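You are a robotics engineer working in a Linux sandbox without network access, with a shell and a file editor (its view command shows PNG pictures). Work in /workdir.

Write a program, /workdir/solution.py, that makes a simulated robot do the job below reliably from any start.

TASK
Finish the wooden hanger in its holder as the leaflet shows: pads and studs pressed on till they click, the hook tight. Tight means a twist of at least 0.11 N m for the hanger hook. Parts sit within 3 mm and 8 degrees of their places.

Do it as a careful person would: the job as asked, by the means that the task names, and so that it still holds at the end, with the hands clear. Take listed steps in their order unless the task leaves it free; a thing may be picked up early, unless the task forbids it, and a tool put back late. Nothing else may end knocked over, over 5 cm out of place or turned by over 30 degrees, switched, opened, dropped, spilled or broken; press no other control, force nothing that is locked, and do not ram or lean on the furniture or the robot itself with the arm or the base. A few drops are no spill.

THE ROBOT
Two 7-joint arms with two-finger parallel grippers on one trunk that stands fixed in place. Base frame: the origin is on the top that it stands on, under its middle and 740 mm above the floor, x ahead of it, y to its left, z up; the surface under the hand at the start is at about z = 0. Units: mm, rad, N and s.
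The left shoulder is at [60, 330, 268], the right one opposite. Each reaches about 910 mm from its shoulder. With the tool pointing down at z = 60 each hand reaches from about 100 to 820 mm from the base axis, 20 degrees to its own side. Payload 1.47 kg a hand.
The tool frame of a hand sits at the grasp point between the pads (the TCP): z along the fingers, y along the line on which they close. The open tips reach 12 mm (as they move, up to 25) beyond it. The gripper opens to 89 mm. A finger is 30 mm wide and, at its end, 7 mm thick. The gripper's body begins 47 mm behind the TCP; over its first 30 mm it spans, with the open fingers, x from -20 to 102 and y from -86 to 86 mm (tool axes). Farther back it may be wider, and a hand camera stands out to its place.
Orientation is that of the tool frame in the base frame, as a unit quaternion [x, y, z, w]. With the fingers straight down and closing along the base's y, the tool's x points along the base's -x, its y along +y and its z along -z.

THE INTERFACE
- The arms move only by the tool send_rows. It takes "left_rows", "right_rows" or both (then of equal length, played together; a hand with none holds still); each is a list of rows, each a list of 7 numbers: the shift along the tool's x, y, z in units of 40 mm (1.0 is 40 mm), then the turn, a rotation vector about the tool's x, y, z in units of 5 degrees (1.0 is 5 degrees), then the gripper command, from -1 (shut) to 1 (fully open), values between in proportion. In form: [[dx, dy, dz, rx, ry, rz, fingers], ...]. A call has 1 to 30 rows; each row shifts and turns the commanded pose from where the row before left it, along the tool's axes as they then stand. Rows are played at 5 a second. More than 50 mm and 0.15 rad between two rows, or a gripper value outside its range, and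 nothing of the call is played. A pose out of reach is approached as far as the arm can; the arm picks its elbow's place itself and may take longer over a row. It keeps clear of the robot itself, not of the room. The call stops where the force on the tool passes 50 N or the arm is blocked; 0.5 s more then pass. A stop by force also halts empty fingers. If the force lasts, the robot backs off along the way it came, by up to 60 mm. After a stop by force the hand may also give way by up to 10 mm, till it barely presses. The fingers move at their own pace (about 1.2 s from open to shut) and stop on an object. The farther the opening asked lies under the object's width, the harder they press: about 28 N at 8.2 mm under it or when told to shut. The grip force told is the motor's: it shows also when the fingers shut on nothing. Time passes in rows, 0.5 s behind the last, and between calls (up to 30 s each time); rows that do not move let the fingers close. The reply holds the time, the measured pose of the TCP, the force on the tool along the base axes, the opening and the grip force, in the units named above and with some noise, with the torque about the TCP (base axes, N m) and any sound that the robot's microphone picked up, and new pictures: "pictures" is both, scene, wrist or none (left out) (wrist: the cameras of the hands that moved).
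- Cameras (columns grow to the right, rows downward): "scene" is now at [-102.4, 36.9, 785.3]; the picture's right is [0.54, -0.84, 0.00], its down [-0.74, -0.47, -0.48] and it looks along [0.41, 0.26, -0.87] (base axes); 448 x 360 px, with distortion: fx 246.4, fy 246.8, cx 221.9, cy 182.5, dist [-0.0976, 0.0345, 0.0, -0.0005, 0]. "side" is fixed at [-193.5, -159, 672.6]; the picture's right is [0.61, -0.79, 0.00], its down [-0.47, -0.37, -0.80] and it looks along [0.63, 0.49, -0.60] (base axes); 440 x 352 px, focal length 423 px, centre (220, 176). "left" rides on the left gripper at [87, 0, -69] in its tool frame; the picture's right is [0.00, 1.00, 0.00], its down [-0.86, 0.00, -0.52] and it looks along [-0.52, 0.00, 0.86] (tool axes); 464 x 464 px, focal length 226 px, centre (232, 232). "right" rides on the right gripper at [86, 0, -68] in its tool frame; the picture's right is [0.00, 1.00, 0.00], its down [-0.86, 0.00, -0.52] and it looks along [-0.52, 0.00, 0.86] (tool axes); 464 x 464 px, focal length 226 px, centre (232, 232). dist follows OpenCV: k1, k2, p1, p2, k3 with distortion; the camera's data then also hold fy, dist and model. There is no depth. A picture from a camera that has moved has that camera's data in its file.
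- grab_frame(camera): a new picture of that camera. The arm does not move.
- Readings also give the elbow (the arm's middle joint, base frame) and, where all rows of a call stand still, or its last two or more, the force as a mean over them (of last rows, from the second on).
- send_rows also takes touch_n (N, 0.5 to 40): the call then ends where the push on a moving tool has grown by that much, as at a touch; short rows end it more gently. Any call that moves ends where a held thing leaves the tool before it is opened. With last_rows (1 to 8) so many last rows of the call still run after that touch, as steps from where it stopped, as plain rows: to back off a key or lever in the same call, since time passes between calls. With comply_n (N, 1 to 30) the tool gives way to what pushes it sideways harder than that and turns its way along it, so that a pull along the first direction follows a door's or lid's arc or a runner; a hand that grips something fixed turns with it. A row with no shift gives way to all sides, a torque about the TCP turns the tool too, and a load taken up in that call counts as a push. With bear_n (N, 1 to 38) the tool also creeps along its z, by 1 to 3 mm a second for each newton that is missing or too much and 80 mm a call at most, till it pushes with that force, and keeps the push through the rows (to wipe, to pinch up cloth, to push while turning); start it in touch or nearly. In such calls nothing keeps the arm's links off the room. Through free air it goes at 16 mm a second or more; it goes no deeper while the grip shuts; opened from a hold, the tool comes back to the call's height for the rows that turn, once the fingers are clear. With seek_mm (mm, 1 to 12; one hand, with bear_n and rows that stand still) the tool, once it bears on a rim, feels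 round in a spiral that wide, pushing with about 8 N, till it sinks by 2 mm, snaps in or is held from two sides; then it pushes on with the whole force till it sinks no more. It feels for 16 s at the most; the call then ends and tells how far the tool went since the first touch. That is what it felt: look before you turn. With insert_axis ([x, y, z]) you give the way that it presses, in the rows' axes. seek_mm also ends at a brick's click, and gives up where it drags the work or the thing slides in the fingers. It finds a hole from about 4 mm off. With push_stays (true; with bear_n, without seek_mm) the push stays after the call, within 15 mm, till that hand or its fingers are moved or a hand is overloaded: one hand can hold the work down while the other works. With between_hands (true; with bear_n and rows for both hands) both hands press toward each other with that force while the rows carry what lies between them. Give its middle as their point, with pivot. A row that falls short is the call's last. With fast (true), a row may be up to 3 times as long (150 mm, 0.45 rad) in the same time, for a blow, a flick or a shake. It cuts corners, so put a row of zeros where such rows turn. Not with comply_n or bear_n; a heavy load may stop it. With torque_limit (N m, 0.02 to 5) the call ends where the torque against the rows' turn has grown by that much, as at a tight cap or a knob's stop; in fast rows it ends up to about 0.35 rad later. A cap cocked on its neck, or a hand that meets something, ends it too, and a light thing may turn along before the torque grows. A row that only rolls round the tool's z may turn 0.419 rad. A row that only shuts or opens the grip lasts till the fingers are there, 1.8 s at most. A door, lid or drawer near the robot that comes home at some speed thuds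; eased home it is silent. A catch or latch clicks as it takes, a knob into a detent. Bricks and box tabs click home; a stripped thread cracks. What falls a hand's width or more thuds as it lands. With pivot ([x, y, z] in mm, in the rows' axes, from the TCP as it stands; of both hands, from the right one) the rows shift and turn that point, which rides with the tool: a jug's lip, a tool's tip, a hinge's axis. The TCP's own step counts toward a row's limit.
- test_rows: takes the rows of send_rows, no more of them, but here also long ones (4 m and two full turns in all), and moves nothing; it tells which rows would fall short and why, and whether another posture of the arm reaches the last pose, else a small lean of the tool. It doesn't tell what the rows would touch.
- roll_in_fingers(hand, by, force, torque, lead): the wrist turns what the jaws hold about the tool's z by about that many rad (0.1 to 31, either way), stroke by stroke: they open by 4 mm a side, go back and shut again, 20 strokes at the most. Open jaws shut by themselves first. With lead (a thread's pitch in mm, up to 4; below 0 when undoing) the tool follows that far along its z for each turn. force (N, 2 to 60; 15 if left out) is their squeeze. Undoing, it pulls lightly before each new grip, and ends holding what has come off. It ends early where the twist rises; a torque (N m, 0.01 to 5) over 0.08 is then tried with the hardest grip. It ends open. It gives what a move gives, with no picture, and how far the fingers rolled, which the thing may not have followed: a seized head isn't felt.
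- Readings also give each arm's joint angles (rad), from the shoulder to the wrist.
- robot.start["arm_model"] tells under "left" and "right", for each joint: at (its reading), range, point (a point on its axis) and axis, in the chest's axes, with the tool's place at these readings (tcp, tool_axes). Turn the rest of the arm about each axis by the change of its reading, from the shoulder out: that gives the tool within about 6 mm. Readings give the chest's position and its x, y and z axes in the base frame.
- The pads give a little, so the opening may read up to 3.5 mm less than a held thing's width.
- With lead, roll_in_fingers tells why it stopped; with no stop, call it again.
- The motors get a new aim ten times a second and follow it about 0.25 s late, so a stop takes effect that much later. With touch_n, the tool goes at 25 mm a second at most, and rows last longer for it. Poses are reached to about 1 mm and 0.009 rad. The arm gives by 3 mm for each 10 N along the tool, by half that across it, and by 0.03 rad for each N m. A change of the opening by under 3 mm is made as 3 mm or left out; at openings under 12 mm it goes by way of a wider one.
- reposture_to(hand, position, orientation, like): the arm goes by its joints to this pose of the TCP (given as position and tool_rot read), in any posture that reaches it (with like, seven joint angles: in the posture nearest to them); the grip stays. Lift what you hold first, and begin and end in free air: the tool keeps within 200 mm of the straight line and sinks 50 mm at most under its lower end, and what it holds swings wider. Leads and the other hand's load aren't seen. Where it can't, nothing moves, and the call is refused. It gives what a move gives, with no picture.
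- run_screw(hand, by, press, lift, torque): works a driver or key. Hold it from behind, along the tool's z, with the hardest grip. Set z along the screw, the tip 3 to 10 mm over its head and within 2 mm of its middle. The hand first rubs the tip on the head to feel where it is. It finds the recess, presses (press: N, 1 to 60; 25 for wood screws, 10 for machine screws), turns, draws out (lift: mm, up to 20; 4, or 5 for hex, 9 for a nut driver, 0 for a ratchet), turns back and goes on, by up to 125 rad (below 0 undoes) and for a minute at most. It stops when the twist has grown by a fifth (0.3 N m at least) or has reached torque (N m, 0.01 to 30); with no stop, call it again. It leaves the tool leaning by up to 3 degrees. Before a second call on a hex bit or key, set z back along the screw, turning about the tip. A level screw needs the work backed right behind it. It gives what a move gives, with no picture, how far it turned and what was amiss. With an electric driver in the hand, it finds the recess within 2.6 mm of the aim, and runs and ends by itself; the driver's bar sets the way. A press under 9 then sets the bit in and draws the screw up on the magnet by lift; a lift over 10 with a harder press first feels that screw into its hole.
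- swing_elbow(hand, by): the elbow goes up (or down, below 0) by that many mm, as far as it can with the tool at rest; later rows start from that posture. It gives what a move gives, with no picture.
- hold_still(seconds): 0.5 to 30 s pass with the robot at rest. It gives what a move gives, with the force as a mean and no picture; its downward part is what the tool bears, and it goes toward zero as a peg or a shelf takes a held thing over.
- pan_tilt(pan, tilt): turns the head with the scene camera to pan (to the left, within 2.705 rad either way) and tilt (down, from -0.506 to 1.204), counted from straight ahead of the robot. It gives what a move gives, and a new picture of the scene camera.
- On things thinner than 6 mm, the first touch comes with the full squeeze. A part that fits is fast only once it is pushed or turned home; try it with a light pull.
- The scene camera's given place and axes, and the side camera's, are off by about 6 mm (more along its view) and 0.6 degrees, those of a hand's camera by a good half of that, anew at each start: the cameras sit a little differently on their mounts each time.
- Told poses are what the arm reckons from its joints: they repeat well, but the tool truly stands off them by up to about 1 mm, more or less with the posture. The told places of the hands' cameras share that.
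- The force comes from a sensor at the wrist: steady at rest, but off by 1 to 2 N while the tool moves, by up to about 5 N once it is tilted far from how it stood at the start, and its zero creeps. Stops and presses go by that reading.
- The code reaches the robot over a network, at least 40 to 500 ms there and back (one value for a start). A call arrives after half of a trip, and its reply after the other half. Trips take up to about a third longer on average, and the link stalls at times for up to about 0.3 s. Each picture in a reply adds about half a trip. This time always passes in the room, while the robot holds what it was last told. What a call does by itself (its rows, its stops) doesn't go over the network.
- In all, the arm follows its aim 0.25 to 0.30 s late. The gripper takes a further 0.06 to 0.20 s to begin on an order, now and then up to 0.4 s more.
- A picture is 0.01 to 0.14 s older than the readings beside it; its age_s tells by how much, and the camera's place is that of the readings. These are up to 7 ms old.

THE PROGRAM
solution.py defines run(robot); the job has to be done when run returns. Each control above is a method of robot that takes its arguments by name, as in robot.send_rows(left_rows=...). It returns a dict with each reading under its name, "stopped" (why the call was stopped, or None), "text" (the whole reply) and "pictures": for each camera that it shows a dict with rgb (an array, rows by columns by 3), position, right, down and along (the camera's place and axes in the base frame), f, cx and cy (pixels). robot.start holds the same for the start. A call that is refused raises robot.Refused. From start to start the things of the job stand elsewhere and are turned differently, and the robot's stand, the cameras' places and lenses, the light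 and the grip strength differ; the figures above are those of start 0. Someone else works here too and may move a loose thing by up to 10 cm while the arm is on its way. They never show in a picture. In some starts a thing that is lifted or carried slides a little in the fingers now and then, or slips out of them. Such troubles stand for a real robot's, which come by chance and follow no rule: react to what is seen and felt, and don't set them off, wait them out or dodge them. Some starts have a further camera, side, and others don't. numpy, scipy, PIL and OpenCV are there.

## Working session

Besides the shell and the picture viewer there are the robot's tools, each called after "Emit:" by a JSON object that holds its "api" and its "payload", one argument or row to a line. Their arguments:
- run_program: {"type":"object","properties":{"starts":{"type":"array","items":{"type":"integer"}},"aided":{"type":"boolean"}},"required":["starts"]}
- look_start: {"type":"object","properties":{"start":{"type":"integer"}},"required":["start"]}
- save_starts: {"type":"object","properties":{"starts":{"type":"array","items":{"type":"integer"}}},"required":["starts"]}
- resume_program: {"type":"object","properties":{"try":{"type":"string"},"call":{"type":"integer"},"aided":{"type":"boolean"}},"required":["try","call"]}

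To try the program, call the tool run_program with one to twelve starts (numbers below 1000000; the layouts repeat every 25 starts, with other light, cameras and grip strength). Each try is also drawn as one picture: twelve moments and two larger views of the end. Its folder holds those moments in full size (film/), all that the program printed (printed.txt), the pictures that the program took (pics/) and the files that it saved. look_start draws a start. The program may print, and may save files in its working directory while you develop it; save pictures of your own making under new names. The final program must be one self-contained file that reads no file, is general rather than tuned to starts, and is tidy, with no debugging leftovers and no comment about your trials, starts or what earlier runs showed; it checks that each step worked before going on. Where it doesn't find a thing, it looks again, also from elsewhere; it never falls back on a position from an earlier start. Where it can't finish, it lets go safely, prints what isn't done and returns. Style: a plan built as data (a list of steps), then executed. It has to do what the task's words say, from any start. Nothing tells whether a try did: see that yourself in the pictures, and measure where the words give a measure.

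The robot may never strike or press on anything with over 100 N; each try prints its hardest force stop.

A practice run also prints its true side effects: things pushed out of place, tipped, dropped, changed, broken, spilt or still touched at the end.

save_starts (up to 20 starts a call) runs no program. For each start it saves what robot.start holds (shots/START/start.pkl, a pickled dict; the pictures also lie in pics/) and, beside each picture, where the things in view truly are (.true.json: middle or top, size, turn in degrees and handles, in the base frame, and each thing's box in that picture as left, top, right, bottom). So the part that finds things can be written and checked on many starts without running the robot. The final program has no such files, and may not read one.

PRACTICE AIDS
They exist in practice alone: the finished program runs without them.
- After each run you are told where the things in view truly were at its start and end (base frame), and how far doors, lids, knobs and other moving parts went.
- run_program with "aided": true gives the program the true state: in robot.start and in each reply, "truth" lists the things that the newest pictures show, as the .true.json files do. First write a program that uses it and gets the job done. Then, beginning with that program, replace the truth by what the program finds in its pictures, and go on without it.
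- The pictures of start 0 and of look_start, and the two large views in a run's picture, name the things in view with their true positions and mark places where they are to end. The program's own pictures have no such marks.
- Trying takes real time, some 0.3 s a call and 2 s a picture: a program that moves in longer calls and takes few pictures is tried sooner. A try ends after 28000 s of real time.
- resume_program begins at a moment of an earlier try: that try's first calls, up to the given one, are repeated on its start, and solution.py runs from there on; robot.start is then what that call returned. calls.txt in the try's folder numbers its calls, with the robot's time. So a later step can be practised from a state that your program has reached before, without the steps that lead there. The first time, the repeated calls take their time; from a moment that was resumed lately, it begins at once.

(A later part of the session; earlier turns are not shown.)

```bash
cd /workdir && ls && wc -l src/*.py && cat build.sh && ls runs | tail -15
```

```text
build.sh
cal.py
dev.py
e.py
e1.py
e2.py
e3.py
e4.py
e5.py
e6.py
e7.py
e8.py
e9.py
ed.py
exp_base.py
hts.py
kin0.py
last.sh
layouts.py
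lib.py
mc.py
mont.py
offs.py
p1.txt
p2.txt
pert.py
pics
plantest.py
r2.py
rect.py
runs
sfm.py
sfm0.pkl
shots
show_truth.py
sm.py
sn.py
snaps.py
solution.py
src
src_bak_022
start0
t.py
t1.py
t2.py
t3.py
t4.py
t5.py
t6.py
t7.py
t8.py
t9.py
truthlib.py
v
why.py
wm.py
   80 src/00_head.py
  140 src/10_shapes.py
  190 src/15_parts.py
   76 src/30_world.py
  173 src/40_kinematics.py
  126 src/50_planner.py
  176 src/60_arm.py
  358 src/65_vision.py
  154 src/70_eyes.py
  331 src/80_job.py
 1804 total
#!/bin/bash
cd /workdir; if [ "$1" = final ]; then cat src/*.py > solution.py; else cat src/*.py dev.py > solution.py; fi; python3 solution.py
031_start34
031_start35
031_start36
032_start35
032_start37
032_start38
032_start39
032_start40
032_start41
032_start42
032_start43
032_start44
032_start45
032_start46
032_start47
```

```bash
cd /workdir && cat src/00_head.py src/10_shapes.py src/15_parts.py src/30_world.py
```

```text
"""Finishes the wooden hanger: studs, pads, size ring and hook, in the leaflet's order.

Lengths are in mm, angles in rad, forces in N. A pose is a 4 x 4 matrix in the base frame.
"""
import itertools
from dataclasses import dataclass, field, replace
from typing import Callable

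import cv2
import numpy as np
from scipy import ndimage
from scipy.spatial import ConvexHull
from scipy.spatial.transform import Rotation

DEG = np.pi / 180
UP = np.array([0.0, 0.0, 1.0])


class Trouble(Exception):
    """Something did not work out; the step may be tried afresh."""


class Failure(Exception):
    """A step cannot be finished."""


# ---------------------------------------------------------------- poses

def pose(place=(0, 0, 0), turn=(0, 0, 0)):
    """Pose from a place and a rotation vector."""
    result = np.eye(4)
    result[:3, :3] = cv2.Rodrigues(np.array(turn, float))[0]
    result[:3, 3] = place
    return result


def flat_pose(x, y, yaw):
    return pose((x, y, 0), (0, 0, yaw))


def moved(frame, shift):
    """The pose, or the poses, shifted along the base axes."""
    result = np.array(frame, float)
    result[..., :3, 3] += shift
    return result


def apply(frame, points):
    return np.asarray(points, float) @ np.swapaxes(frame[..., :3, :3], -1, -2) + frame[..., None, :3, 3]


def inverse(frame):
    return np.linalg.inv(frame)


def unit(vector):
    return vector / np.maximum(np.linalg.norm(vector, axis=-1, keepdims=True), 1e-9)


def heading(yaw):
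    return np.array([np.cos(yaw), np.sin(yaw), 0.0])


def azimuth(vector):
    return np.arctan2(vector[1], vector[0])


def wrap(angle):
    return (angle + np.pi) % (2 * np.pi) - np.pi


def turn_between(first, second):
    """Rotation vector from one pose to another, in the axes of the first."""
    return Rotation.from_matrix(np.swapaxes(first[..., :3, :3], -1, -2) @ second[..., :3, :3]).as_rotvec()


def tool_pose(place, yaw, pitch=0.0):
    """Fingers down, the camera's side toward yaw; pitch leans the wrist toward the camera's side."""
    return pose(place, (0, 0, yaw)) @ pose(turn=(np.pi, 0, 0)) @ pose(turn=(0, -pitch, 0))


# ---------------------------------------------------------------- shapes

BEVELS = unit(np.array([way for way in itertools.product((-1.0, 0.0, 1.0), repeat=3) if any(way) and way[2] >= 0]))


class Solid:
    """A convex body. A shape is a list of them."""

    def __init__(self, corners):
        hull = ConvexHull(corners)
        self.corners = hull.points[hull.vertices]
        self.normals = np.unique(np.vstack([hull.equations[:, :3], BEVELS]).round(4), axis=0)
        self.offsets = (self.corners @ self.normals.T).max(0)
        self.middle = (self.corners.min(0) + self.corners.max(0)) / 2
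        self.half = self.corners.max(0) - self.middle
        faces = hull.equations[:, :3]
        self.creases = [hull.points[np.delete(hull.simplices[face], corner)]
                        for (face, corner), other in np.ndenumerate(hull.neighbors)
                        if face < other and faces[face] @ faces[other] < 0.82]

    def distance(self, points):
        return (points @ self.normals.T - self.offsets).max(-1)

    def cast(self, origin, rays):
        """How far each ray goes until it enters (inf where it misses), and the normal there."""
        rate = rays @ self.normals.T + 1e-12
        reach = (self.offsets - self.normals @ origin) / rate
        entries = np.where(rate < 0, reach, -np.inf)
        entry, leaving = entries.max(1), np.where(rate > 0, reach, np.inf).min(1)
        return np.where((entry > 0) & (entry < leaving), entry, np.inf), self.normals[entries.argmax(1)]


def cast(shape, origin, rays):
    depth, normals = np.full(len(rays), np.inf), np.zeros((len(rays), 3))
    for solid in shape:
        reach, facing = solid.cast(origin, rays)
        nearer = reach < depth
        depth[nearer], normals[nearer] = reach[nearer], facing[nearer]
    return depth, normals


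def placed(shape, frame):
    return [Solid(apply(frame, solid.corners)) for solid in shape]


def corners_of(shape):
    return np.vstack([solid.corners for solid in shape])


def grounded(corners):
    """The body round these corners, with all that lies under it."""
    return Solid(np.vstack([corners, corners * (1, 1, 0) - 20 * UP]))


def box(xs, ys, zs):
    return Solid(list(itertools.product(xs, ys, zs)))


def lathe(*profile, at=(0, 0)):
    """Round body from (height, radius) pairs."""
    return Solid([(*at, z) + radius * heading(k * np.pi / 10) for z, radius in profile for k in range(20)])


def wire(path, radius):
    """Bent rod along (x, z) points."""
    path = np.array([(x, 0, z) for x, z in path], float)
    across = np.cross(unit(np.gradient(path, axis=0)), (0, 1, 0))
    rims = [[point + radius * (np.cos(a) * side + (0, np.sin(a), 0)) for a in np.arange(12) * np.pi / 6]
            for point, side in zip(path, across)]
    return [Solid(first + second) for first, second in zip(rims, rims[1:])]


def plank(outline, side=1):
    """Piece of the hanger's board from (x, z) points."""
    return Solid([(side * x, y, z) for x, z in outline for y in (-6, 6)])


# The hanger's frame: x along it to the robot's right, y away from the robot, the origin on the table.
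BOARD = [plank([(-20, 79), (20, 79), (20, 106), (16, 110), (-16, 110), (-20, 106)])] + [
    plank(outline, side) for side in (-1, 1) for outline in (
        [(100, 12), (150, 12), (150, 46), (146, 50), (100, 50)],
        [(100, 25), (100, 50), (77, 78), (55, 78), (55, 55.4)],
        [(55, 55.4), (55, 78), (20, 106), (20, 79)])]
PINS = [lathe((110, 4.5), (126, 4.5)), lathe((126, 3), (138, 3))] + [
    lathe((z, 2.5), (z + 7, 2.5), at=(side * x, 0)) for side in (-1, 1) for x, z in ((67, 78), (124, 50))]
HOLDER = [box((-160, 160), (-35, 35), (0, 12))] + [box((-70, 70), (6.5 * side, 22.5 * side), (12, 50)) for side in (-1, 1)]
HANGER = BOARD + PINS + HOLDER

# The leaflet's frame: like the hanger's, from the middle of its lower edge. What lies behind it is kept out of.
LEAFLET = [Solid([(x, y, z) for x in (-210, 210) for y, z in ((0, 2), (4, 0), (139, 265), (143, 263))])]
BEHIND_LEAFLET = [Solid(apply(flat_pose(0, 185, yaw), box((-900, 900), (0, 600), (0, 1200)).corners)) for yaw in (-0.2, 0.2)]


def robot_shape(feet, mast, margin=0):
    """The arms' feet with their plugs, and the mast of the head."""
    foot = [lathe((0, 67 + margin), (330, 67 + margin)), box((-115, 0), (-30, 30), (0, 70))]
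    return [solid for place in feet for solid in placed(foot, pose(place))] + [lathe((0, 90), (900, 90), at=mast[:2])]


# ---------------------------------------------------------------- the hand

WIDE_OPEN = 88.8


def tip_reach(opening):
    """How far the fingertips reach beyond the TCP: they swing out as they close."""
    return np.sqrt(55 ** 2 - (opening / 2 - 8.9) ** 2) - 30.04


def balls(xs, ys, zs, radius):
    return [(*place, radius) for place in itertools.product(xs, ys, zs)]


def hand_balls(opening):
    """Balls (x, y, z, radius) in the tool frame that cover the hand, its camera and the flange."""
    tip, half = tip_reach(opening), opening / 2
    cover = balls((-13, 0, 13), np.linspace(-40, 40, 6), (-58, -74), 15)
    cover += balls((-15, 15), np.linspace(-33, 33, 4), (-95, -120, -145), 24)
    cover += balls((-41,), (0,), (-95, -112), 24) + balls((0,), (-38, 38), (-172,), 18)
    cover += balls((0,), (0,), (-165, -185), 42) + balls((0,), (0,), (-220, -255), 50)
    cover += [(94, 0, -84, 24), (70, 0, -102, 12), (55, 0, -112, 12), (42, 0, -120, 12)]
    for side in (-1, 1):
        cover += balls(np.linspace(-14, 14, 6), (side * (half + 3.5),), tip - np.linspace(2, 44, 7), 4)
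        cover += balls((-6, 6), (side * (half + 8),), tip - np.linspace(14, 44, 4), 6)
        knuckle = np.linspace((0, side * (half + 8), tip - 50), (0, side * (47 + 0.36 * opening), -44 - 0.3 * opening), 4)
        cover += [(*place, 11) for place in knuckle] + balls((-7, 7), (side * (0.6 * half + 10),), (tip - 58,), 12)
    return np.array(cover)


def hand_shape(opening):
    """What the hand hides in its own camera's pictures."""
    tip, half = tip_reach(opening), opening / 2
    shape = [box((-28, 28), (-54, 54), (-110, -46))]
    for side in (-1, 1):
        shape.append(box((-17, 17), (side * (half - 1), side * (half + 12)), (tip - 62, tip + 1)))
        shape.append(Solid([(x, side * y, z) for x in (-10, 10) for y, z in (
            (half + 16, tip - 36), (half, tip - 40), (8, -50), (58 + 0.36 * opening, -36 - 0.3 * opening), (50, -95))]))
    return shape


# ---------------------------------------------------------------- the parts and the ways to grip them

FIT, TURN, SHIFT = range(3)


@dataclass(eq=False)
class Grip:
    """One way to take a resting part: to fit it, to turn it onto another face or only to shift it."""
    purpose: int
    tool: np.ndarray        # tool pose in the frame of the part's place on the table
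    width: float            # of the part between the fingers
    opening: float          # of the fingers on their way down
    cost: float = 0.0
    slack: float = 3.0      # by how much the opening may differ from the width in a good grip
    rest_after: str = None
    tool_after: np.ndarray = None


@dataclass(eq=False)
class Kind:
    """A part's frame has its origin in the middle of its foot, with z up when it is fitted."""
    name: str
    count: int
    colour: str
    sure: float             # the support from which it counts as seen
    shape: list
    symmetry: int           # number of turns about z that leave it the same
    rests: dict             # how it can rest: its pose in the frame of its place on the table
    grips: dict = field(default_factory=dict)

    @property
    def height(self):
        return corners_of(self.shape)[:, 2].max()

    @property
    def radius(self):
        return np.linalg.norm(np.ptp(corners_of(self.shape), axis=0)) / 2 + 4

    def overhang(self, rest):
        """The solids that have to hang past the table's edge for it to rest that way."""
        return [solid for solid in self.shape if apply(self.rests[rest], solid.corners)[:, 2].min() < -3]

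    def on_table(self, rest):
        return [solid for solid in self.shape if solid not in self.overhang(rest)]

    def allow(self, rest, grips, rest_after=None, rise=0.0):
        """Adds grips that turn it into the rest after, or set it down that much higher and let it settle into it."""
        rest_after = rest_after or rest
        motion = pose(rise * UP) if rise else self.rests[rest_after] @ inverse(self.rests[rest])
        self.grips.setdefault(rest, []).extend(replace(grip, rest_after=rest_after, tool_after=motion @ grip.tool) for grip in grips)


@dataclass(eq=False)
class Part:
    kind: Kind
    rest: str
    place: np.ndarray
    support: float = 0.0    # how well the pictures bear it out
    doubtful: bool = False  # whether they bear out another way to lie about as well
    views: list = field(default_factory=list)       # close views since it was last touched
    stops: list = field(default_factory=list)       # where it has been set down
    fitted: bool = False

    @property
    def pose(self):
        return self.place @ self.kind.rests[self.rest]

    @property
    def corners(self):
        return apply(self.pose, corners_of(self.kind.shape))

    @property
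    def middle(self):
        return np.array([*self.place[:2, 3], (self.place[2, 3] + self.corners[:, 2].max()) / 2])

    @property
    def symmetry(self):
        """The number of turns on the table that leave it the same."""
        if abs(self.kind.rests[self.rest][2, 2]) > 0.9:
            return self.kind.symmetry
        return 2 if len(self.kind.shape) == 1 else 1

    def overlaps(self, other):
        return np.linalg.norm((self.place - other.place)[:2, 3]) < 0.7 * self.kind.radius

    def lies_like(self, other, tolerance=20 * DEG):
        return self.rest == other.rest and abs(turn_between(other.place, self.turned_like(other.place))[2]) < tolerance

    def turned_like(self, place):
        """Its place, turned as near to the given one as its symmetry allows."""
        pitch = 2 * np.pi / self.symmetry
        yaw = turn_between(self.place, place)[2]
        return self.place @ flat_pose(0, 0, yaw if self.symmetry > 2 else pitch * round(yaw / pitch))


def lying(length, height, roll=0.0, droop=0.0):
    """On its side, the foot toward +x."""
    return pose((length / 2, 0, height), (0, -np.pi / 2 - droop, 0)) @ pose(turn=(0, 0, roll))


def inverted(length):
    return pose((0, 0, length), (0, np.pi, 0))


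def from_above(yaws, tips, width, gaps=(10, 5)):
    """Square grips on an upright part, with the fingertips at that height."""
    return [Grip(FIT, tool_pose((0, 0, tips + tip_reach(width)), yaw * DEG), width, width + 2 * gap, 10 / gap)
            for yaw in yaws for gap in gaps]


def pinches(point, yaws, width, cost=0.0, slack=3.0, tips=1.5, offsets=(0,)):
    """Grips round a point of a part, or offset from it along its sides, that are good enough to shift it."""
    grips = []
    for yaw, pitch, gap in itertools.product(np.array(yaws) * DEG, PINCH_PITCHES, (9, 4)):
        depth = (point[2] - tips) / (abs(np.sin(pitch)) + np.cos(pitch))
        aside = np.sign(pitch) * (15 - depth)
        for offset in offsets if pitch else (0, -10, 10):
            tool = tool_pose(point + offset * heading(yaw), yaw, pitch) @ pose((-aside, 0, depth - tip_reach(width)))
            awkward = abs(pitch) + (abs(aside) + abs(offset)) / 15
            grips.append(Grip(SHIFT, tool, width, width + 2 * gap, cost + awkward + 10 / gap, slack))
    return grips


def block_pinches(yaw, width, length):
    """Pinches across a block; skew ones turn it between the fingers as they close."""
    grips = []
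    for skew in (0, -12, 12, -24, 24):
        span = round(width * np.cos(skew * DEG) + length * abs(np.sin(skew * DEG)))
        grips += pinches((0, 0, 18), (yaw + skew, yaw + skew + 180), span, abs(skew) / 10, span - width + 3, 5, (0, -11, 11, -16, 16))
    return grips


def quarter_turn(face, width, reach=17.5, pitch=60):
    """Grips from the side that bring the face at x = face to the bottom, with the fingertips just above it."""
    tool = tool_pose((face - reach, 0, 1.5), 0, -pitch * DEG) @ pose((15, 0, -tip_reach(width)))
    return [Grip(TURN, tool, width, width + 2 * gap, 10 / gap) for gap in (11, 7)]


def loop_grips():
    """Grips on a lying hook's loop with the fingertips on the table: across it, or with one finger inside it."""
    across = [Grip(SHIFT, tool_pose((-17, 0, tip_reach(48) - 0.3), yaw), 48, 58, cost=5, slack=4) for yaw in (0, np.pi)]
    return across + [Grip(SHIFT, tool_pose((-17, 0, tip_reach(12)) + 18 * heading(way * DEG), (way + side) * DEG),
                          12, 30, cost=6, slack=6) for way in (135, 160, 180, 200, 225) for side in (-90, 90)]


ALL_ROUND = range(0, 360, 15)
PINCH_PITCHES = np.array([0, 15, -15, 23, -23, 30, -30, 38, -38, -45, -52, -58]) * DEG

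STUD = Kind("stud", 2, "pale", sure=0.72, symmetry=24,
            shape=[lathe((0, 7.5), (9, 7.5), (13, 5.2)), lathe((13, 5.2), (16, 5.2)), lathe((16, 5.2), (19, 8), (23, 8), (25, 6))],
            rests={"upright": pose(), "lying": lying(25, 7.5, droop=-1.5 * DEG), "inverted": inverted(25)})
STUD.allow("upright", from_above(ALL_ROUND, 5, 16) + pinches((0, 0, 9), ALL_ROUND, 16))
STUD.allow("lying", quarter_turn(12.5, 16), "upright")
STUD.allow("lying", pinches((0, 0, 8), (0, 180), 16) + pinches((0, 0, 8), (90, 270), 25, cost=0.5)
           + pinches((0, 0, 8), (20, 160, 200, 340), 23, cost=1.5, slack=10)
           + pinches((0, 0, 8), (70, 110, 250, 290), 28, cost=2, slack=14))
STUD.allow("inverted", quarter_turn(8, 16), "lying")
STUD.allow("inverted", pinches((0, 0, 18), ALL_ROUND, 16))

PAD = Kind("pad", 2, "pink", sure=0.6, symmetry=2,
           shape=[Solid([(x, side * y, z) for x in (-21, 21) for side in (-1, 1) for y, z in ((18, 12), (18, 24), (12, 30))]),
                  box((-21, 21), (7, 18), (0, 12)), box((-21, 21), (-18, -7), (0, 12))],
           rests={"upright": pose(), "on end": lying(30, 21), "on side": lying(30, 18, np.pi / 2), "inverted": inverted(30)})
PAD.allow("upright", from_above((0, 180), 8, 36))
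PAD.allow("on end", quarter_turn(15, 36), "upright")
PAD.allow("on side", quarter_turn(15, 42), "upright")
PAD.allow("inverted", quarter_turn(21, 36), "on end")
for pad_rest, pad_width, pad_length in (("upright", 36, 42), ("inverted", 36, 42), ("on end", 36, 30), ("on side", 42, 30)):
    PAD.allow(pad_rest, block_pinches(0, pad_width, pad_length) + block_pinches(90, pad_length, pad_width))

RING = Kind("size ring", 1, "yellow", sure=0.55, symmetry=24, shape=[lathe((0, 11), (16, 11))],
            rests={"upright": pose(), "lying": lying(16, 11)})
RING.allow("upright", from_above(ALL_ROUND, 3, 22) + pinches((0, 0, 11), ALL_ROUND, 22))
RING.allow("lying", quarter_turn(8, 22, reach=16), "upright")
RING.allow("lying", pinches((0, 0, 11), (0, 180), 22) + pinches((0, 0, 11), (90, 270), 16))

# The hook's loop is closed on its +x side.
HOOK_LOOP = [(22 * np.cos(a), 58 + 22 * np.sin(a)) for a in np.linspace(-38, 193, 11) * DEG]
HOOK = Kind("hook", 1, "chrome", sure=0.55, symmetry=1,
            shape=[lathe((0, 11), (4, 11)), lathe((4, 8), (15, 8), (19, 2.5))] + wire([(0, 18), (0, 29)] + HOOK_LOOP, 2),
            rests={"upright": pose(), "lying left": lying(82, 10.9, np.pi / 2, 6.5 * DEG),
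                   "lying right": lying(82, 10.9, -np.pi / 2, 6.5 * DEG),
                   "flat left": lying(82, 2, np.pi / 2), "flat right": lying(82, 2, -np.pi / 2)})
HOOK.allow("upright", from_above((0, 180), 40, 4, gaps=(18, 10)) + pinches((0, 0, 72), (0, 180), 4, tips=45))
for hook_side in ("left", "right"):
    HOOK.allow(f"lying {hook_side}", quarter_turn(41, 16, reach=15, pitch=63), "upright")
    HOOK.allow(f"lying {hook_side}", pinches((36, 0, 11), (0, 180), 22) + loop_grips())
    HOOK.allow(f"flat {hook_side}", loop_grips(), f"lying {hook_side}", rise=9)


# ---------------------------------------------------------------- what is known of the table

CELL = 5.0
GRID = np.stack(np.meshgrid(np.arange(-250, 800, CELL), np.arange(-400, 950, CELL), [0.0], indexing="ij"), -1)[:, :, 0]
UNSEEN_HEIGHT = 280.0


def on_grid(values, points):
    """Looks up a map over the table at these points."""
    cells = np.rint((points[..., :2] - GRID[0, 0, :2]) / CELL)
    cells = np.clip(cells, 0, np.array(values.shape) - 1).astype(int)
    return values[cells[..., 0], cells[..., 1]]


class World:
    """At first only the table round the arm's foot is known, and the hands have to keep high."""

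    def __init__(self, foot, other_foot, mast):
        self.robot_solids = robot_shape((foot, other_foot), mast)
        self.robot_berth = robot_shape((foot, other_foot), mast, margin=12)     # what the robot keeps its hands out of
        self.hanger = None
        self.hanger_solids, self.leaflet_solids, self.kept_out = [], [], []
        self.parts = []
        self.table = (np.linalg.norm(GRID - foot, axis=2) < 300) & (GRID[..., 0] > foot[0])
        self.heights = np.full(GRID.shape[:2], UNSEEN_HEIGHT)

    def set_hanger(self, frame):
        self.hanger = frame
        self.hanger_solids = [grounded(apply(frame, solid.corners)) for solid in HANGER]

    def set_leaflet(self, frame):
        self.leaflet_solids = [grounded(apply(frame, corners_of(LEAFLET)))]
        self.kept_out = placed(BEHIND_LEAFLET, frame)

    def set_table(self, table):
        """Where no bare table was seen, something is taken to stand."""
        self.table = table
        self.heights = np.clip(3 * (CELL * ndimage.distance_transform_edt(~table) - 12), 0, UNSEEN_HEIGHT)

    def missing(self, kind):
        return kind.count - sum(part.kind is kind for part in self.parts)

    def lets_hang(self, part):
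        """Whether the table ends where this part would reach under its top."""
        return not any(on_grid(self.table, apply(part.pose, [solid.middle]))[0] for solid in part.kind.overhang(part.rest))

    def screens(self):
        """The large things that hide parts."""
        return self.robot_solids + self.hanger_solids + self.leaflet_solids

    def obstacles(self, without=()):
        parts = [grounded(part.corners) for part in self.parts if part not in without]
        return self.hanger_solids + self.leaflet_solids + self.kept_out + parts

    def clearance(self, points, radii, solids, most=10.0):
        """The gaps, up to most, from each row of balls to each of these solids and, last, to the ground."""
        radii = np.broadcast_to(radii, points.shape[:2])
        gaps = np.full((len(points), len(solids) + 1), most)
        gaps[:, -1] = np.minimum(most, 4 * (points[..., 2] - radii + 5 - on_grid(self.heights, points)).min(1))
        low, high = (points - radii[..., None]).min(1), (points + radii[..., None]).max(1)
        for solid, gap in zip(solids, gaps.T):
            rows = np.flatnonzero((np.maximum(low - solid.middle, solid.middle - high) < solid.half + most).all(1))
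            near = np.nonzero((np.abs(points[rows] - solid.middle) - solid.half).max(2) < radii[rows] + most)
            near = rows[near[0]], near[1]
            np.minimum.at(gap, near[0], solid.distance(points[near]) - radii[near])
        return gaps

    def free_spots(self, part):
        """Points on the bare table with room round them for this part and the fingers."""
        room = 35 + part.kind.height / 2
        inside = CELL * ndimage.distance_transform_edt(self.table) > room + 15
        spots = GRID[::7, ::7][inside[::7, ::7]]
        gaps = np.min([solid.distance(spots) for solid in self.obstacles([part]) + self.robot_solids], axis=0)
        return spots[gaps > room]
```

```bash
cd /workdir && cat src/40_kinematics.py src/50_planner.py src/60_arm.py
```

```text
# ---------------------------------------------------------------- the arm's reach

ARM_RADII = np.array([75, 70, 70, 72, 78])
JOINT_MARGINS = np.array([0.2, 0.2, 0.2, 0.015, 0.2, 0.2])
MOST_ROLL = 2.9             # of the last joint
SAFE_HEIGHT = 330.0
EASY_RADIUS = 260.0


class Chain:
    """Kinematics of one arm, for many postures at once.

    A stance gives a tool pose by its radius and bearing from the arm's foot, its height,
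    its yaw counted from that bearing, and its pitch.
    """

    def __init__(self, model, chest):
        self.rest = np.array(model["at"])
        self.low, self.high = np.array(model["range"]).T
        self.points = apply(chest, model["point"])
        self.axes = unit(np.array(model["axis"]) @ chest[:3, :3].T)
        self.foot = self.points[0] * (1, 1, 0)
        self.tool = chest @ pose(model["tcp"], Rotation.from_matrix(np.array(model["tool_axes"]).T).as_rotvec())
        self.missed = []        # poses that the arm did not get to, though they seemed in reach
        self.twists = np.zeros((7, 4, 4))
        for twist, axis, point in zip(self.twists, self.axes, self.points):
            twist[:3, :3] = np.cross(np.eye(3), axis)
            twist[:3, 3] = -twist[:3, :3] @ point

    def stances(self, tools):
        x, y, z = np.moveaxis(tools[..., :3, 3] - self.foot, -1, 0)
        bearing = np.arctan2(y, x)
        yaw = np.arctan2(tools[..., 0, 1], -tools[..., 1, 1])
        pitch = np.arctan2(-tools[..., 2, 0], -tools[..., 2, 2])
        return np.stack([np.hypot(x, y), bearing, z, wrap(yaw - bearing), pitch], -1)

    def tools(self, stances):
        radius, bearing, z, yaw, pitch = np.reshape(stances, (-1, 5)).T
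        tools = np.tile(np.eye(4), (len(z), 1, 1))
        tools[:, :3, :3] = Rotation.from_euler("ZXY", np.c_[bearing + yaw, np.full(len(z), np.pi), -pitch]).as_matrix()
        tools[:, :3, 3] = self.foot + np.c_[radius * np.cos(bearing), radius * np.sin(bearing), z]
        return tools.reshape(*np.shape(stances)[:-1], 4, 4)

    def high_above(self, tool):
        """A pose, about over this one, where the arm has room to change its posture."""
        _, bearing, _, yaw, _ = self.stances(tool)
        return self.tools(np.array([300, bearing, SAFE_HEIGHT + 70, np.clip(yaw, -2.8, 2.8), 0]))

    def effort(self, tool, tools):
        """A rough measure of how far the arm has to go from one pose to others."""
        return np.linalg.norm((self.stances(tools) - self.stances(tool)) * (0.003, 1, 0.003, 0.4, 0.6), axis=-1)

    def forward(self, angles):
        """Tool poses, and a point on each joint's axis with its direction."""
        frame = np.eye(4)
        points, axes = [], []
        for change, twist, point, axis in zip((angles - self.rest).T, self.twists, self.points, self.axes):
            change = change[:, None, None]
            frame = frame @ (np.eye(4) + np.sin(change) * twist + (1 - np.cos(change)) * (twist @ twist))
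            points.append(frame[:, :3, :3] @ point + frame[:, :3, 3])
            axes.append(frame[:, :3, :3] @ axis)
        return frame @ self.tool, np.stack(points, 1), np.stack(axes, 1)

    def solve(self, goals, angles, rounds, most_roll=MOST_ROLL):
        """Postures near the given ones that reach the goals, and how far they missed in the last round.

        Where a joint can turn no further, the others stand in for it.
        """
        low, high = np.r_[self.low[:6], -most_roll], np.r_[self.high[:6], most_roll]
        for _ in range(rounds):
            tools, points, axes = self.forward(angles)
            turn = Rotation.from_matrix(goals[:, :3, :3] @ np.swapaxes(tools[:, :3, :3], 1, 2)).as_rotvec()
            error = np.hstack([(goals[:, :3, 3] - tools[:, :3, 3]) / 250, turn])
            slope = np.concatenate([np.cross(axes, tools[:, None, :3, 3] - points) / 250, axes], 2)
            for _ in range(2):
                step = (slope @ np.linalg.solve(np.swapaxes(slope, 1, 2) @ slope + 1e-3 * np.eye(6), error[..., None]))[..., 0]
                slope[np.where(step > 0, angles >= high, angles <= low)] = 0
            step /= np.maximum(1, np.abs(step).max(1, keepdims=True) / 0.4)
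            angles = np.clip(angles + step, low, high)
        return angles, 250 * np.linalg.norm(error, axis=1)

    def postures(self, tools):
        """The elbow-up postures for these tool poses, and which of them are in reach."""
        goals = self.stances(tools)
        sense = np.sign(self.axes[0, 2])
        angles = np.tile([0, -0.55, 0, 2.55, 0, 1.15, 0], (len(goals), 1))
        angles[:, 0], angles[:, 6] = sense * goals[:, 1], -sense * np.clip(goals[:, 3], -2.9, 2.9)
        starts = self.stances(self.forward(angles)[0])
        for share in np.linspace(0.2, 1, 5):
            angles, _ = self.solve(self.tools(starts + share * (goals - starts)), angles, 2)
        angles, miss = self.solve(tools, angles, 5)
        return angles, miss < 0.5

    def elbow_swing(self, angles):
        """How far the arm's plane leans to the side."""
        points = self.forward(angles)[1]
        return np.abs(np.arcsin(unit(np.cross(points[:, 3] - points[:, 0], points[:, 5] - points[:, 0]))[:, 2]))

    def links(self, angles):
        """Middles of the balls that cover the arm from the elbow to the wrist."""
        points = self.forward(angles)[1]
        return np.linspace(points[:, 3], points[:, 5], len(ARM_RADII), axis=1)


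class Space:
    """Where an arm can go among the things on the table, with these balls (tool frame) for its hand and load."""

    def __init__(self, chain, world, without=()):
        self.chain, self.world, self.solids = chain, world, world.obstacles(without)

    def hand_gaps(self, tools, cover):
        """A row for each pose, with the gap to each obstacle."""
        return self.world.clearance(apply(tools, cover[:, :3]), cover[:, 3], self.solids + self.world.robot_berth)

    def arm_gaps(self, angles):
        return self.world.clearance(self.chain.links(angles), ARM_RADII, self.solids)

    def ease(self, tools, cover):
        """From 0 to 1 for poses that are barely to easily reached; below 0 for those that are not."""
        chain, ease = self.chain, self.hand_gaps(tools, cover).min(1) / 10
        ease = np.minimum(ease, 6 * (MOST_ROLL - np.abs(chain.stances(tools)[:, 3])))
        for missed in chain.missed:
            ease[(np.linalg.norm((tools - missed)[:, :3, 3], axis=1) < 6)
                 & (np.linalg.norm(turn_between(missed, tools), axis=1) < 6 * DEG)] = -1
        for lift in (0, HOVER):
            left = np.flatnonzero(ease > 0)
            if len(left):
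                angles, reached = chain.postures(moved(tools[left], lift * UP))
                slack = (np.minimum(angles - chain.low, chain.high - angles)[:, :6] - JOINT_MARGINS).min(1)
                margins = [ease[left], self.arm_gaps(angles).min(1) / 10, 6 * slack, 4 * (angles[:, 5] - 0.15),
                           4 * (45 * DEG - chain.elbow_swing(angles))]
                ease[left] = np.where(reached, np.min(margins, axis=0), -1)
        return ease

    def routes(self, start, angles, goal, cover, hover=0.0):
        """Clear ways, the lowest first and as a pose for each row, to where the hand can sink by hover to the goal.

        They keep off each obstacle by a margin, or by as much as their ends do.
        """
        over = moved(goal, hover * UP)
        first, last = self.chain.stances(start), self.chain.stances(over)
        lowest = min(first[2], last[2])
        margins = np.minimum(6, self.hand_gaps(np.array([start, over]), cover).min(0)) - 0.5
        for height in [lowest] + [z for z in (110, 150, 190, 240, 290, SAFE_HEIGHT + 40) if z > lowest + 10]:
            ends = [np.array([*end[:2], max(end[2], height), *end[3:]]) for end in (first, last)]
            eased = [np.array([max(end[0], EASY_RADIUS), *end[1:4], 0]) for end in ends]
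            drawn_in = [np.array([EASY_RADIUS, *end[1:]]) for end in eased]
            swerving = [np.add(ends, (0, swerve, 0, 0, 0)) for swerve in (-0.15, 0.15)]
            for middle in ([], [(eased[0] + eased[1]) / 2], eased, drawn_in, *swerving):
                tools = self.between([first, ends[0], *middle, ends[1], last])
                if (self.hand_gaps(tools, cover) > margins).all() and self.followed([*tools, (over + goal) / 2, goal], angles):
                    yield tools

    def between(self, stances):
        steps = [stances[:1]]
        for first, second in zip(stances, stances[1:]):
            change = second - first
            length = np.linalg.norm(change[:3] * (1, max(first[0], second[0]), 1))
            count = np.ceil(max(length / 24, np.hypot(change[1] + change[3], change[4]) / 0.12))
            steps.append(np.linspace(first, second, int(count) + 1)[1:])
        return self.chain.tools(np.vstack(steps))

    def followed(self, tools, angles):
        """Whether the arm, starting from these angles, can follow the poses, stays clear and keeps its wrist bent."""
        track = [angles[None]]
        for tool in tools:
            angles, miss = self.chain.solve(tool[None], track[-1], 4, self.chain.high[6])
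            if miss[0] > 2 or abs(angles[0, 5]) < min(0.15, abs(track[0][0, 5]) - 0.05):
                return False
            track.append(angles)
        return (self.arm_gaps(np.vstack(track)) > np.minimum(0, self.arm_gaps(track[0]) - 1)).all()


# ---------------------------------------------------------------- choosing the next move for a part

HOVER = 55.0


@dataclass
class Move:
    part: Part
    grip: Grip
    target: np.ndarray      # the part's place afterwards: on the table, or its home on the hanger

    @property
    def pick(self):
        return self.part.place @ self.grip.tool

    @property
    def drop(self):
        return self.target @ self.grip.tool_after


def release_opening(kind, grip):
    """The hook's loop has to pass between the fingers that stood it up."""
    return 72 if kind is HOOK and grip.purpose == TURN else grip.width + 20


def loaded_balls(part, grip):
    """Balls that cover the hand with this part in it, even if that slides a little."""
    held = inverse(grip.tool) @ part.kind.rests[part.rest]
    load = [(*apply(held, [solid.middle])[0], np.linalg.norm(solid.half)) for solid in part.kind.shape]
    return np.vstack([hand_balls(grip.width), load, np.add(load, (0, 0, 10, 0))])


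class Planner:
    """Plans for one arm's chain. Parts are left where the chain of the fitting arm can go on with them."""

    def __init__(self, chain, fitter, world):
        self.chain, self.fitter, self.world = chain, fitter, world
        self.failures = []      # grips that did not work out; others are tried first

    def clearing_move(self, part, tool):
        """Shifts another part that is in the way."""
        others = [other for other in self.world.parts if other is not part and not other.fitted]
        for other in sorted(others, key=lambda other: np.linalg.norm(other.middle - part.middle)):
            if self.usable(part, Space(self.chain, self.world, [part, other]), tool):
                move = self.next_move(other, tool, away_from=part.middle)
                if move:
                    return move
        return None

    def next_move(self, part, tool, home=None, away_from=None):
        """Fits the part if it can; else turns it, or shifts it to where there is room. Without a home it only shifts."""
        space = Space(self.chain, self.world, [part])
        grips = self.usable(part, space, tool)
        for purpose in (SHIFT,) if home is None else (FIT, TURN, SHIFT):
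            moves = []
            for grip in [grip for grip in grips if grip.purpose == purpose][:6]:
                targets = self.homes(part, grip, space, home) if purpose == FIT else self.spots(part, grip, space, away_from)
                for target in itertools.islice(targets, 3):
                    moves.append(Move(part, grip, target))
                    if self.can_carry(moves[-1], space, directly=True):
                        return moves[-1]
            for move in moves:
                if self.can_carry(move, space, directly=False):
                    return move
        return None

    def can_carry(self, move, space, directly):
        """Whether a way leads from the pick to the drop, directly or with a change of posture high above."""
        chain, cover = self.chain, loaded_balls(move.part, move.grip)
        lifted = moved(move.pick, HOVER * UP)
        legs = [(lifted, move.drop, HOVER)] if directly else [
            (lifted, chain.high_above(lifted), 0), (chain.high_above(move.drop), move.drop, HOVER)]
        return all(next(space.routes(start, chain.postures(start[None])[0][0], goal, cover, hover), None) is not None
                   for start, goal, hover in legs)

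    @staticmethod
    def grip_ease(space, place, grips):
        ease = np.zeros(len(grips))
        for width, opening in {(grip.width, grip.opening) for grip in grips}:
            alike = [k for k, grip in enumerate(grips) if (grip.width, grip.opening) == (width, opening)]
            tools = place @ np.array([grips[k].tool for k in alike])
            over_table = on_grid(space.world.table, apply(tools, [(0, 0, 20)])[:, 0])
            ease[alike] = over_table * space.ease(tools, np.vstack([hand_balls(opening), hand_balls(width)]))
        return ease

    def usable(self, part, space, tool):
        """The grips that can be had where the part is, the best first."""
        grips = part.kind.grips[part.rest]
        ease = self.grip_ease(space, part.place, grips)
        costs = np.array([grip.cost + 2 * self.failures.count(grip) for grip in grips]) - 3 * np.sqrt(np.abs(ease))
        costs += 0.3 * self.chain.effort(tool, part.place @ np.array([grip.tool for grip in grips]))
        return [grips[k] for k in np.argsort(costs) if ease[k] > 0]

    def homes(self, part, grip, space, home):
        """The turns of the part in its home that the hand can bring it to, best with the camera over the nearer end."""
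        targets = np.array([home @ flat_pose(0, 0, k * 2 * np.pi / part.kind.symmetry) for k in range(part.kind.symmetry)])
        tools = targets @ grip.tool_after
        ease = space.ease(tools, hand_balls(release_opening(part.kind, grip)))
        outward = unit((home[:3, 3] - self.world.hanger[:3, 3]) * (1, 1, 0))
        costs = 0.2 * self.chain.effort(part.place @ grip.tool, tools) - ease - tools[:, :3, 0] @ outward
        costs -= 10 * np.abs(tools[:, :3, 0] @ home[:3, 0])
        return (targets[k] for k in np.argsort(costs) if ease[k] > 0)

    def spots(self, part, grip, space, away_from):
        """Places on the table, the nearest first, where this grip can leave the part ready for its next move."""
        spots = self.world.free_spots(part)
        radii = np.linalg.norm(spots - self.fitter.foot, axis=1)
        spots = spots[(radii > 230) & (radii < 560)]
        if away_from is not None:
            spots = spots[np.linalg.norm(spots - away_from, axis=1) > 160]
        for stop in part.stops[-2:] if grip.purpose == SHIFT else ():
            spots = spots[np.linalg.norm(spots - stop, axis=1) > 60]
        ways = np.linalg.norm(spots - part.middle, axis=1) + 0.5 * np.linalg.norm(spots - self.world.hanger[:3, 3], axis=1)
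        spots = spots[np.argsort(ways)][:120]
        onward = [other for other in part.kind.grips[grip.rest_after] if other.purpose != SHIFT][::2]
        cover, later = hand_balls(release_opening(part.kind, grip)), Space(self.fitter, self.world, [part])
        for k in range(0, len(spots), 8):
            targets = np.array([pose(spot, (0, 0, yaw * DEG)) for spot in spots[k:k + 8] for yaw in ALL_ROUND])
            tools = targets @ grip.tool_after
            ease = space.ease(tools, cover)
            for index in np.argsort(self.chain.effort(part.place @ grip.tool, tools)):
                if ease[index] > 0.9 and all(
                        self.grip_ease(later, targets[index] @ flat_pose(0, 0, yaw), onward).max() > 0.9 for yaw in (-0.25, 0, 0.25)):
                    yield targets[index]


# ---------------------------------------------------------------- driving an arm

class NoWay(Trouble):
    """No clear way leads to a pose."""


class Arm:
    def __init__(self, robot, side):
        self.robot, self.side, self.reading = robot, side, robot.start
        chest = pose(robot.start["chest position"])
        chest[:3, :3] = np.array(robot.start["chest axes"]).T
        self.chain = Chain(robot.start["arm_model"][side], chest)
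        self.aim = self.tool                # the commanded pose
        self.asked = self.opening           # the commanded opening
        self.held = 0.0                     # the width of what the fingers hold
        self.clicks = 0                     # how many were heard
        self.guard = {}                     # once the arm has met something unforeseen, it travels by touch

    def read(self, name):
        return np.array(self.reading[f"{self.side}_{name}"], float)

    @property
    def tool(self):
        return pose(self.read("position"), Rotation.from_quat(self.read("tool_rot")).as_rotvec())

    @property
    def opening(self):
        return float(self.read("opening"))

    def rows(self, poses):
        rows = []
        for first, second in zip([self.aim, *poses], poses):
            shift, turn = (inverse(first) @ second)[:3, 3] / 40, turn_between(first, second) / (5 * DEG)
            rows.append(np.round([*shift, *turn, np.clip(self.asked / 44.4 - 1, -1, 1)], 7).tolist())
        return {f"{self.side}_rows": rows}

    def play(self, poses, pictures="none", **options):
        """Goes through these poses, one a row. Tells why it was stopped, or None."""
        for k in range(0, len(poses), 30):
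            some = list(poses[k:k + 30])
            self.reading = self.robot.send_rows(**self.rows(some), pictures=pictures, **options)
            self.clicks += any(sound in str(self.reading.get("heard")) for sound in ("snap", "click"))
            stopped = self.reading["stopped"]
            self.aim = self.tool if stopped or "bear_n" in options else some[-1]
            if stopped:
                break
        if self.held and "left the tool" in str(stopped):
            self.rest(4)
        if self.held and self.opening < self.held / 2:
            self.held = 0.0
            raise Trouble("the part slipped out of the fingers")
        return stopped

    def rest(self, rows=2, **options):
        return self.play([self.aim] * rows, **options)

    def settle(self):
        """In free air the tool stands where it is commanded; presses and stops leave that unknown."""
        tool = self.tool
        if np.linalg.norm(tool[:3, 3] - self.aim[:3, 3]) > 1.3 or np.linalg.norm(turn_between(tool, self.aim)) > 0.012:
            self.aim = tool

    def line(self, goal, step=15.0, **options):
        """Goes straight to the goal."""
        shift, turn = goal[:3, 3] - self.aim[:3, 3], turn_between(self.aim, goal)
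        count = int(max(np.linalg.norm(shift) / step, np.linalg.norm(turn) / 0.12)) + 1
        poses = [moved(self.aim, share * shift) @ pose(turn=share * turn) for share in np.arange(1, count + 1) / count]
        return self.play(poses + [goal], **options)

    def glide(self, goal, step=15.0):
        """Goes straight to a goal in free air, and makes sure that it got there."""
        for _ in range(3):
            stopped = self.line(goal, step)
            self.settle()
            if np.allclose(self.aim, goal) or "passed its limit" in str(stopped):
                return

    def lift(self, height):
        self.glide(self.chain.tools(self.chain.stances(moved(self.tool, height * UP))), step=10)

    def fingers(self, opening):
        self.asked, self.held = opening, 0.0
        self.rest(3)

    def press(self, forces):
        """Pushes straight down from a touch, with one force after the other, until something clicks.

        The arm bends sideways under the load, so the aim leans against that.
        """
        touch, clicks = self.tool, self.clicks
        lean, depth, push = -0.5 * heading(self.chain.stances(touch)[1]), 0.0, 0.0
        for force in forces:
            depth += 0.3 * max(force - push, 0)
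            self.play([moved(touch, depth * (lean - UP))] * 3, touch_n=float(np.clip(46 - push, 2, 40)))
            push = self.read("wrist_force")[2]
            if self.clicks > clicks or self.tool[2, 3] < touch[2, 3] - 8:
                break
            lean -= ((self.tool - touch)[:3, 3] - 0.15 * self.read("wrist_force")) * (1, 1, 0) / (depth + 2)
        self.line(moved(touch, 4 * UP), step=5)

    def travel(self, goal, space, cover=None, hover=0.0):
        """Goes by a clear way to a pose, or to where it can sink to it by hover."""
        cover = hand_balls(max(self.opening, self.asked)) if cover is None else cover
        self.raise_elbow()
        wound_up = np.abs(self.read("joint angles")[[0, 2]]).max() > 2.6 and not self.held
        if not wound_up and self.follow(goal, space, cover, hover):
            return
        ways_up = self.chain.high_above(self.aim), moved(self.aim, (SAFE_HEIGHT + 70 - self.aim[2, 3]) * UP)
        if any(self.follow(high, space, cover) for high in ways_up):
            self.reposture(self.chain.high_above(goal))
        if not self.follow(goal, space, cover, hover):
            self.chain.missed.append(goal)
            raise NoWay("no clear way for the arm")

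    def reaches(self, poses):
        outline = poses[:-1][::-(len(poses) // 29 + 1)][::-1] + poses[-1:]
        return "fall short" not in self.robot.test_rows(**self.rows(outline))["text"]

    def follow(self, goal, space, cover, hover=0.0):
        """Like travel, but without a change of posture; tells whether there was a way."""
        over = moved(goal, hover * UP)
        for poses in itertools.islice(space.routes(self.aim, self.read("joint angles"), goal, cover, hover), 8):
            if self.reaches([*poses, goal]):
                stopped = self.drive([*poses[:-1], over])
                if stopped or np.linalg.norm(self.tool[:3, 3] - over[:3, 3]) > 8:
                    self.chain.missed.append(goal)
                    self.back_out(poses)
                    raise Trouble(f"the arm did not get there ({stopped})")
                if not np.allclose(self.aim, over):
                    self.glide(over)
                return not hover or self.reaches([goal])
        return False

    def drive(self, poses):
        """Plays a way through free air. Where the hand pitches much, it pauses now and then to raise the elbow."""
        count = 7 if np.ptp(self.chain.stances(np.array(poses))[:, 4]) > 40 * DEG else len(poses)
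        for k in range(0, len(poses), count):
            some = poses[k:k + count]
            stopped = self.play(some + some[-1:], **self.guard)
            self.settle()
            if stopped:
                return stopped
            self.raise_elbow()
        return None

    def back_out(self, poses):
        """Goes a few rows back along a way on which the arm got stuck."""
        self.guard = {"touch_n": 12}
        reached = np.linalg.norm((poses - self.tool) * (100, 100, 100, 1), axis=(1, 2)).argmin()
        for earlier in poses[:reached][:-4:-1]:
            self.line(earlier)

    def raise_elbow(self):
        """Rows let the elbow wander sideways; this brings it back up."""
        angles, reached = self.chain.postures(self.aim[None])
        elbow = self.chain.forward(angles)[1][0, 3]
        if reached[0] and np.linalg.norm(elbow - self.read("elbow")) > 60 and elbow[2] > self.read("elbow")[2] + 3:
            try:
                self.reading = self.robot.swing_elbow(hand=self.side, by=float(elbow[2] - self.read("elbow")[2]))
            except self.robot.Refused:
                return
            self.settle()

    def reposture(self, goal, twist=0.0):
        """Goes to the elbow-up posture for this pose, with the shoulder twisted that far to the left under the upper arm."""
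        like = self.chain.postures(goal[None])[0][0] + (-twist, 0, twist, 0, 0, 0, 0)
        try:
            self.reading = self.robot.reposture_to(hand=self.side, position=goal[:3, 3].tolist(), like=like.tolist(),
                                                   orientation=Rotation.from_matrix(goal[:3, :3]).as_quat().tolist())
        except self.robot.Refused:
            return False
        self.aim = goal
        self.settle()
        return True
```

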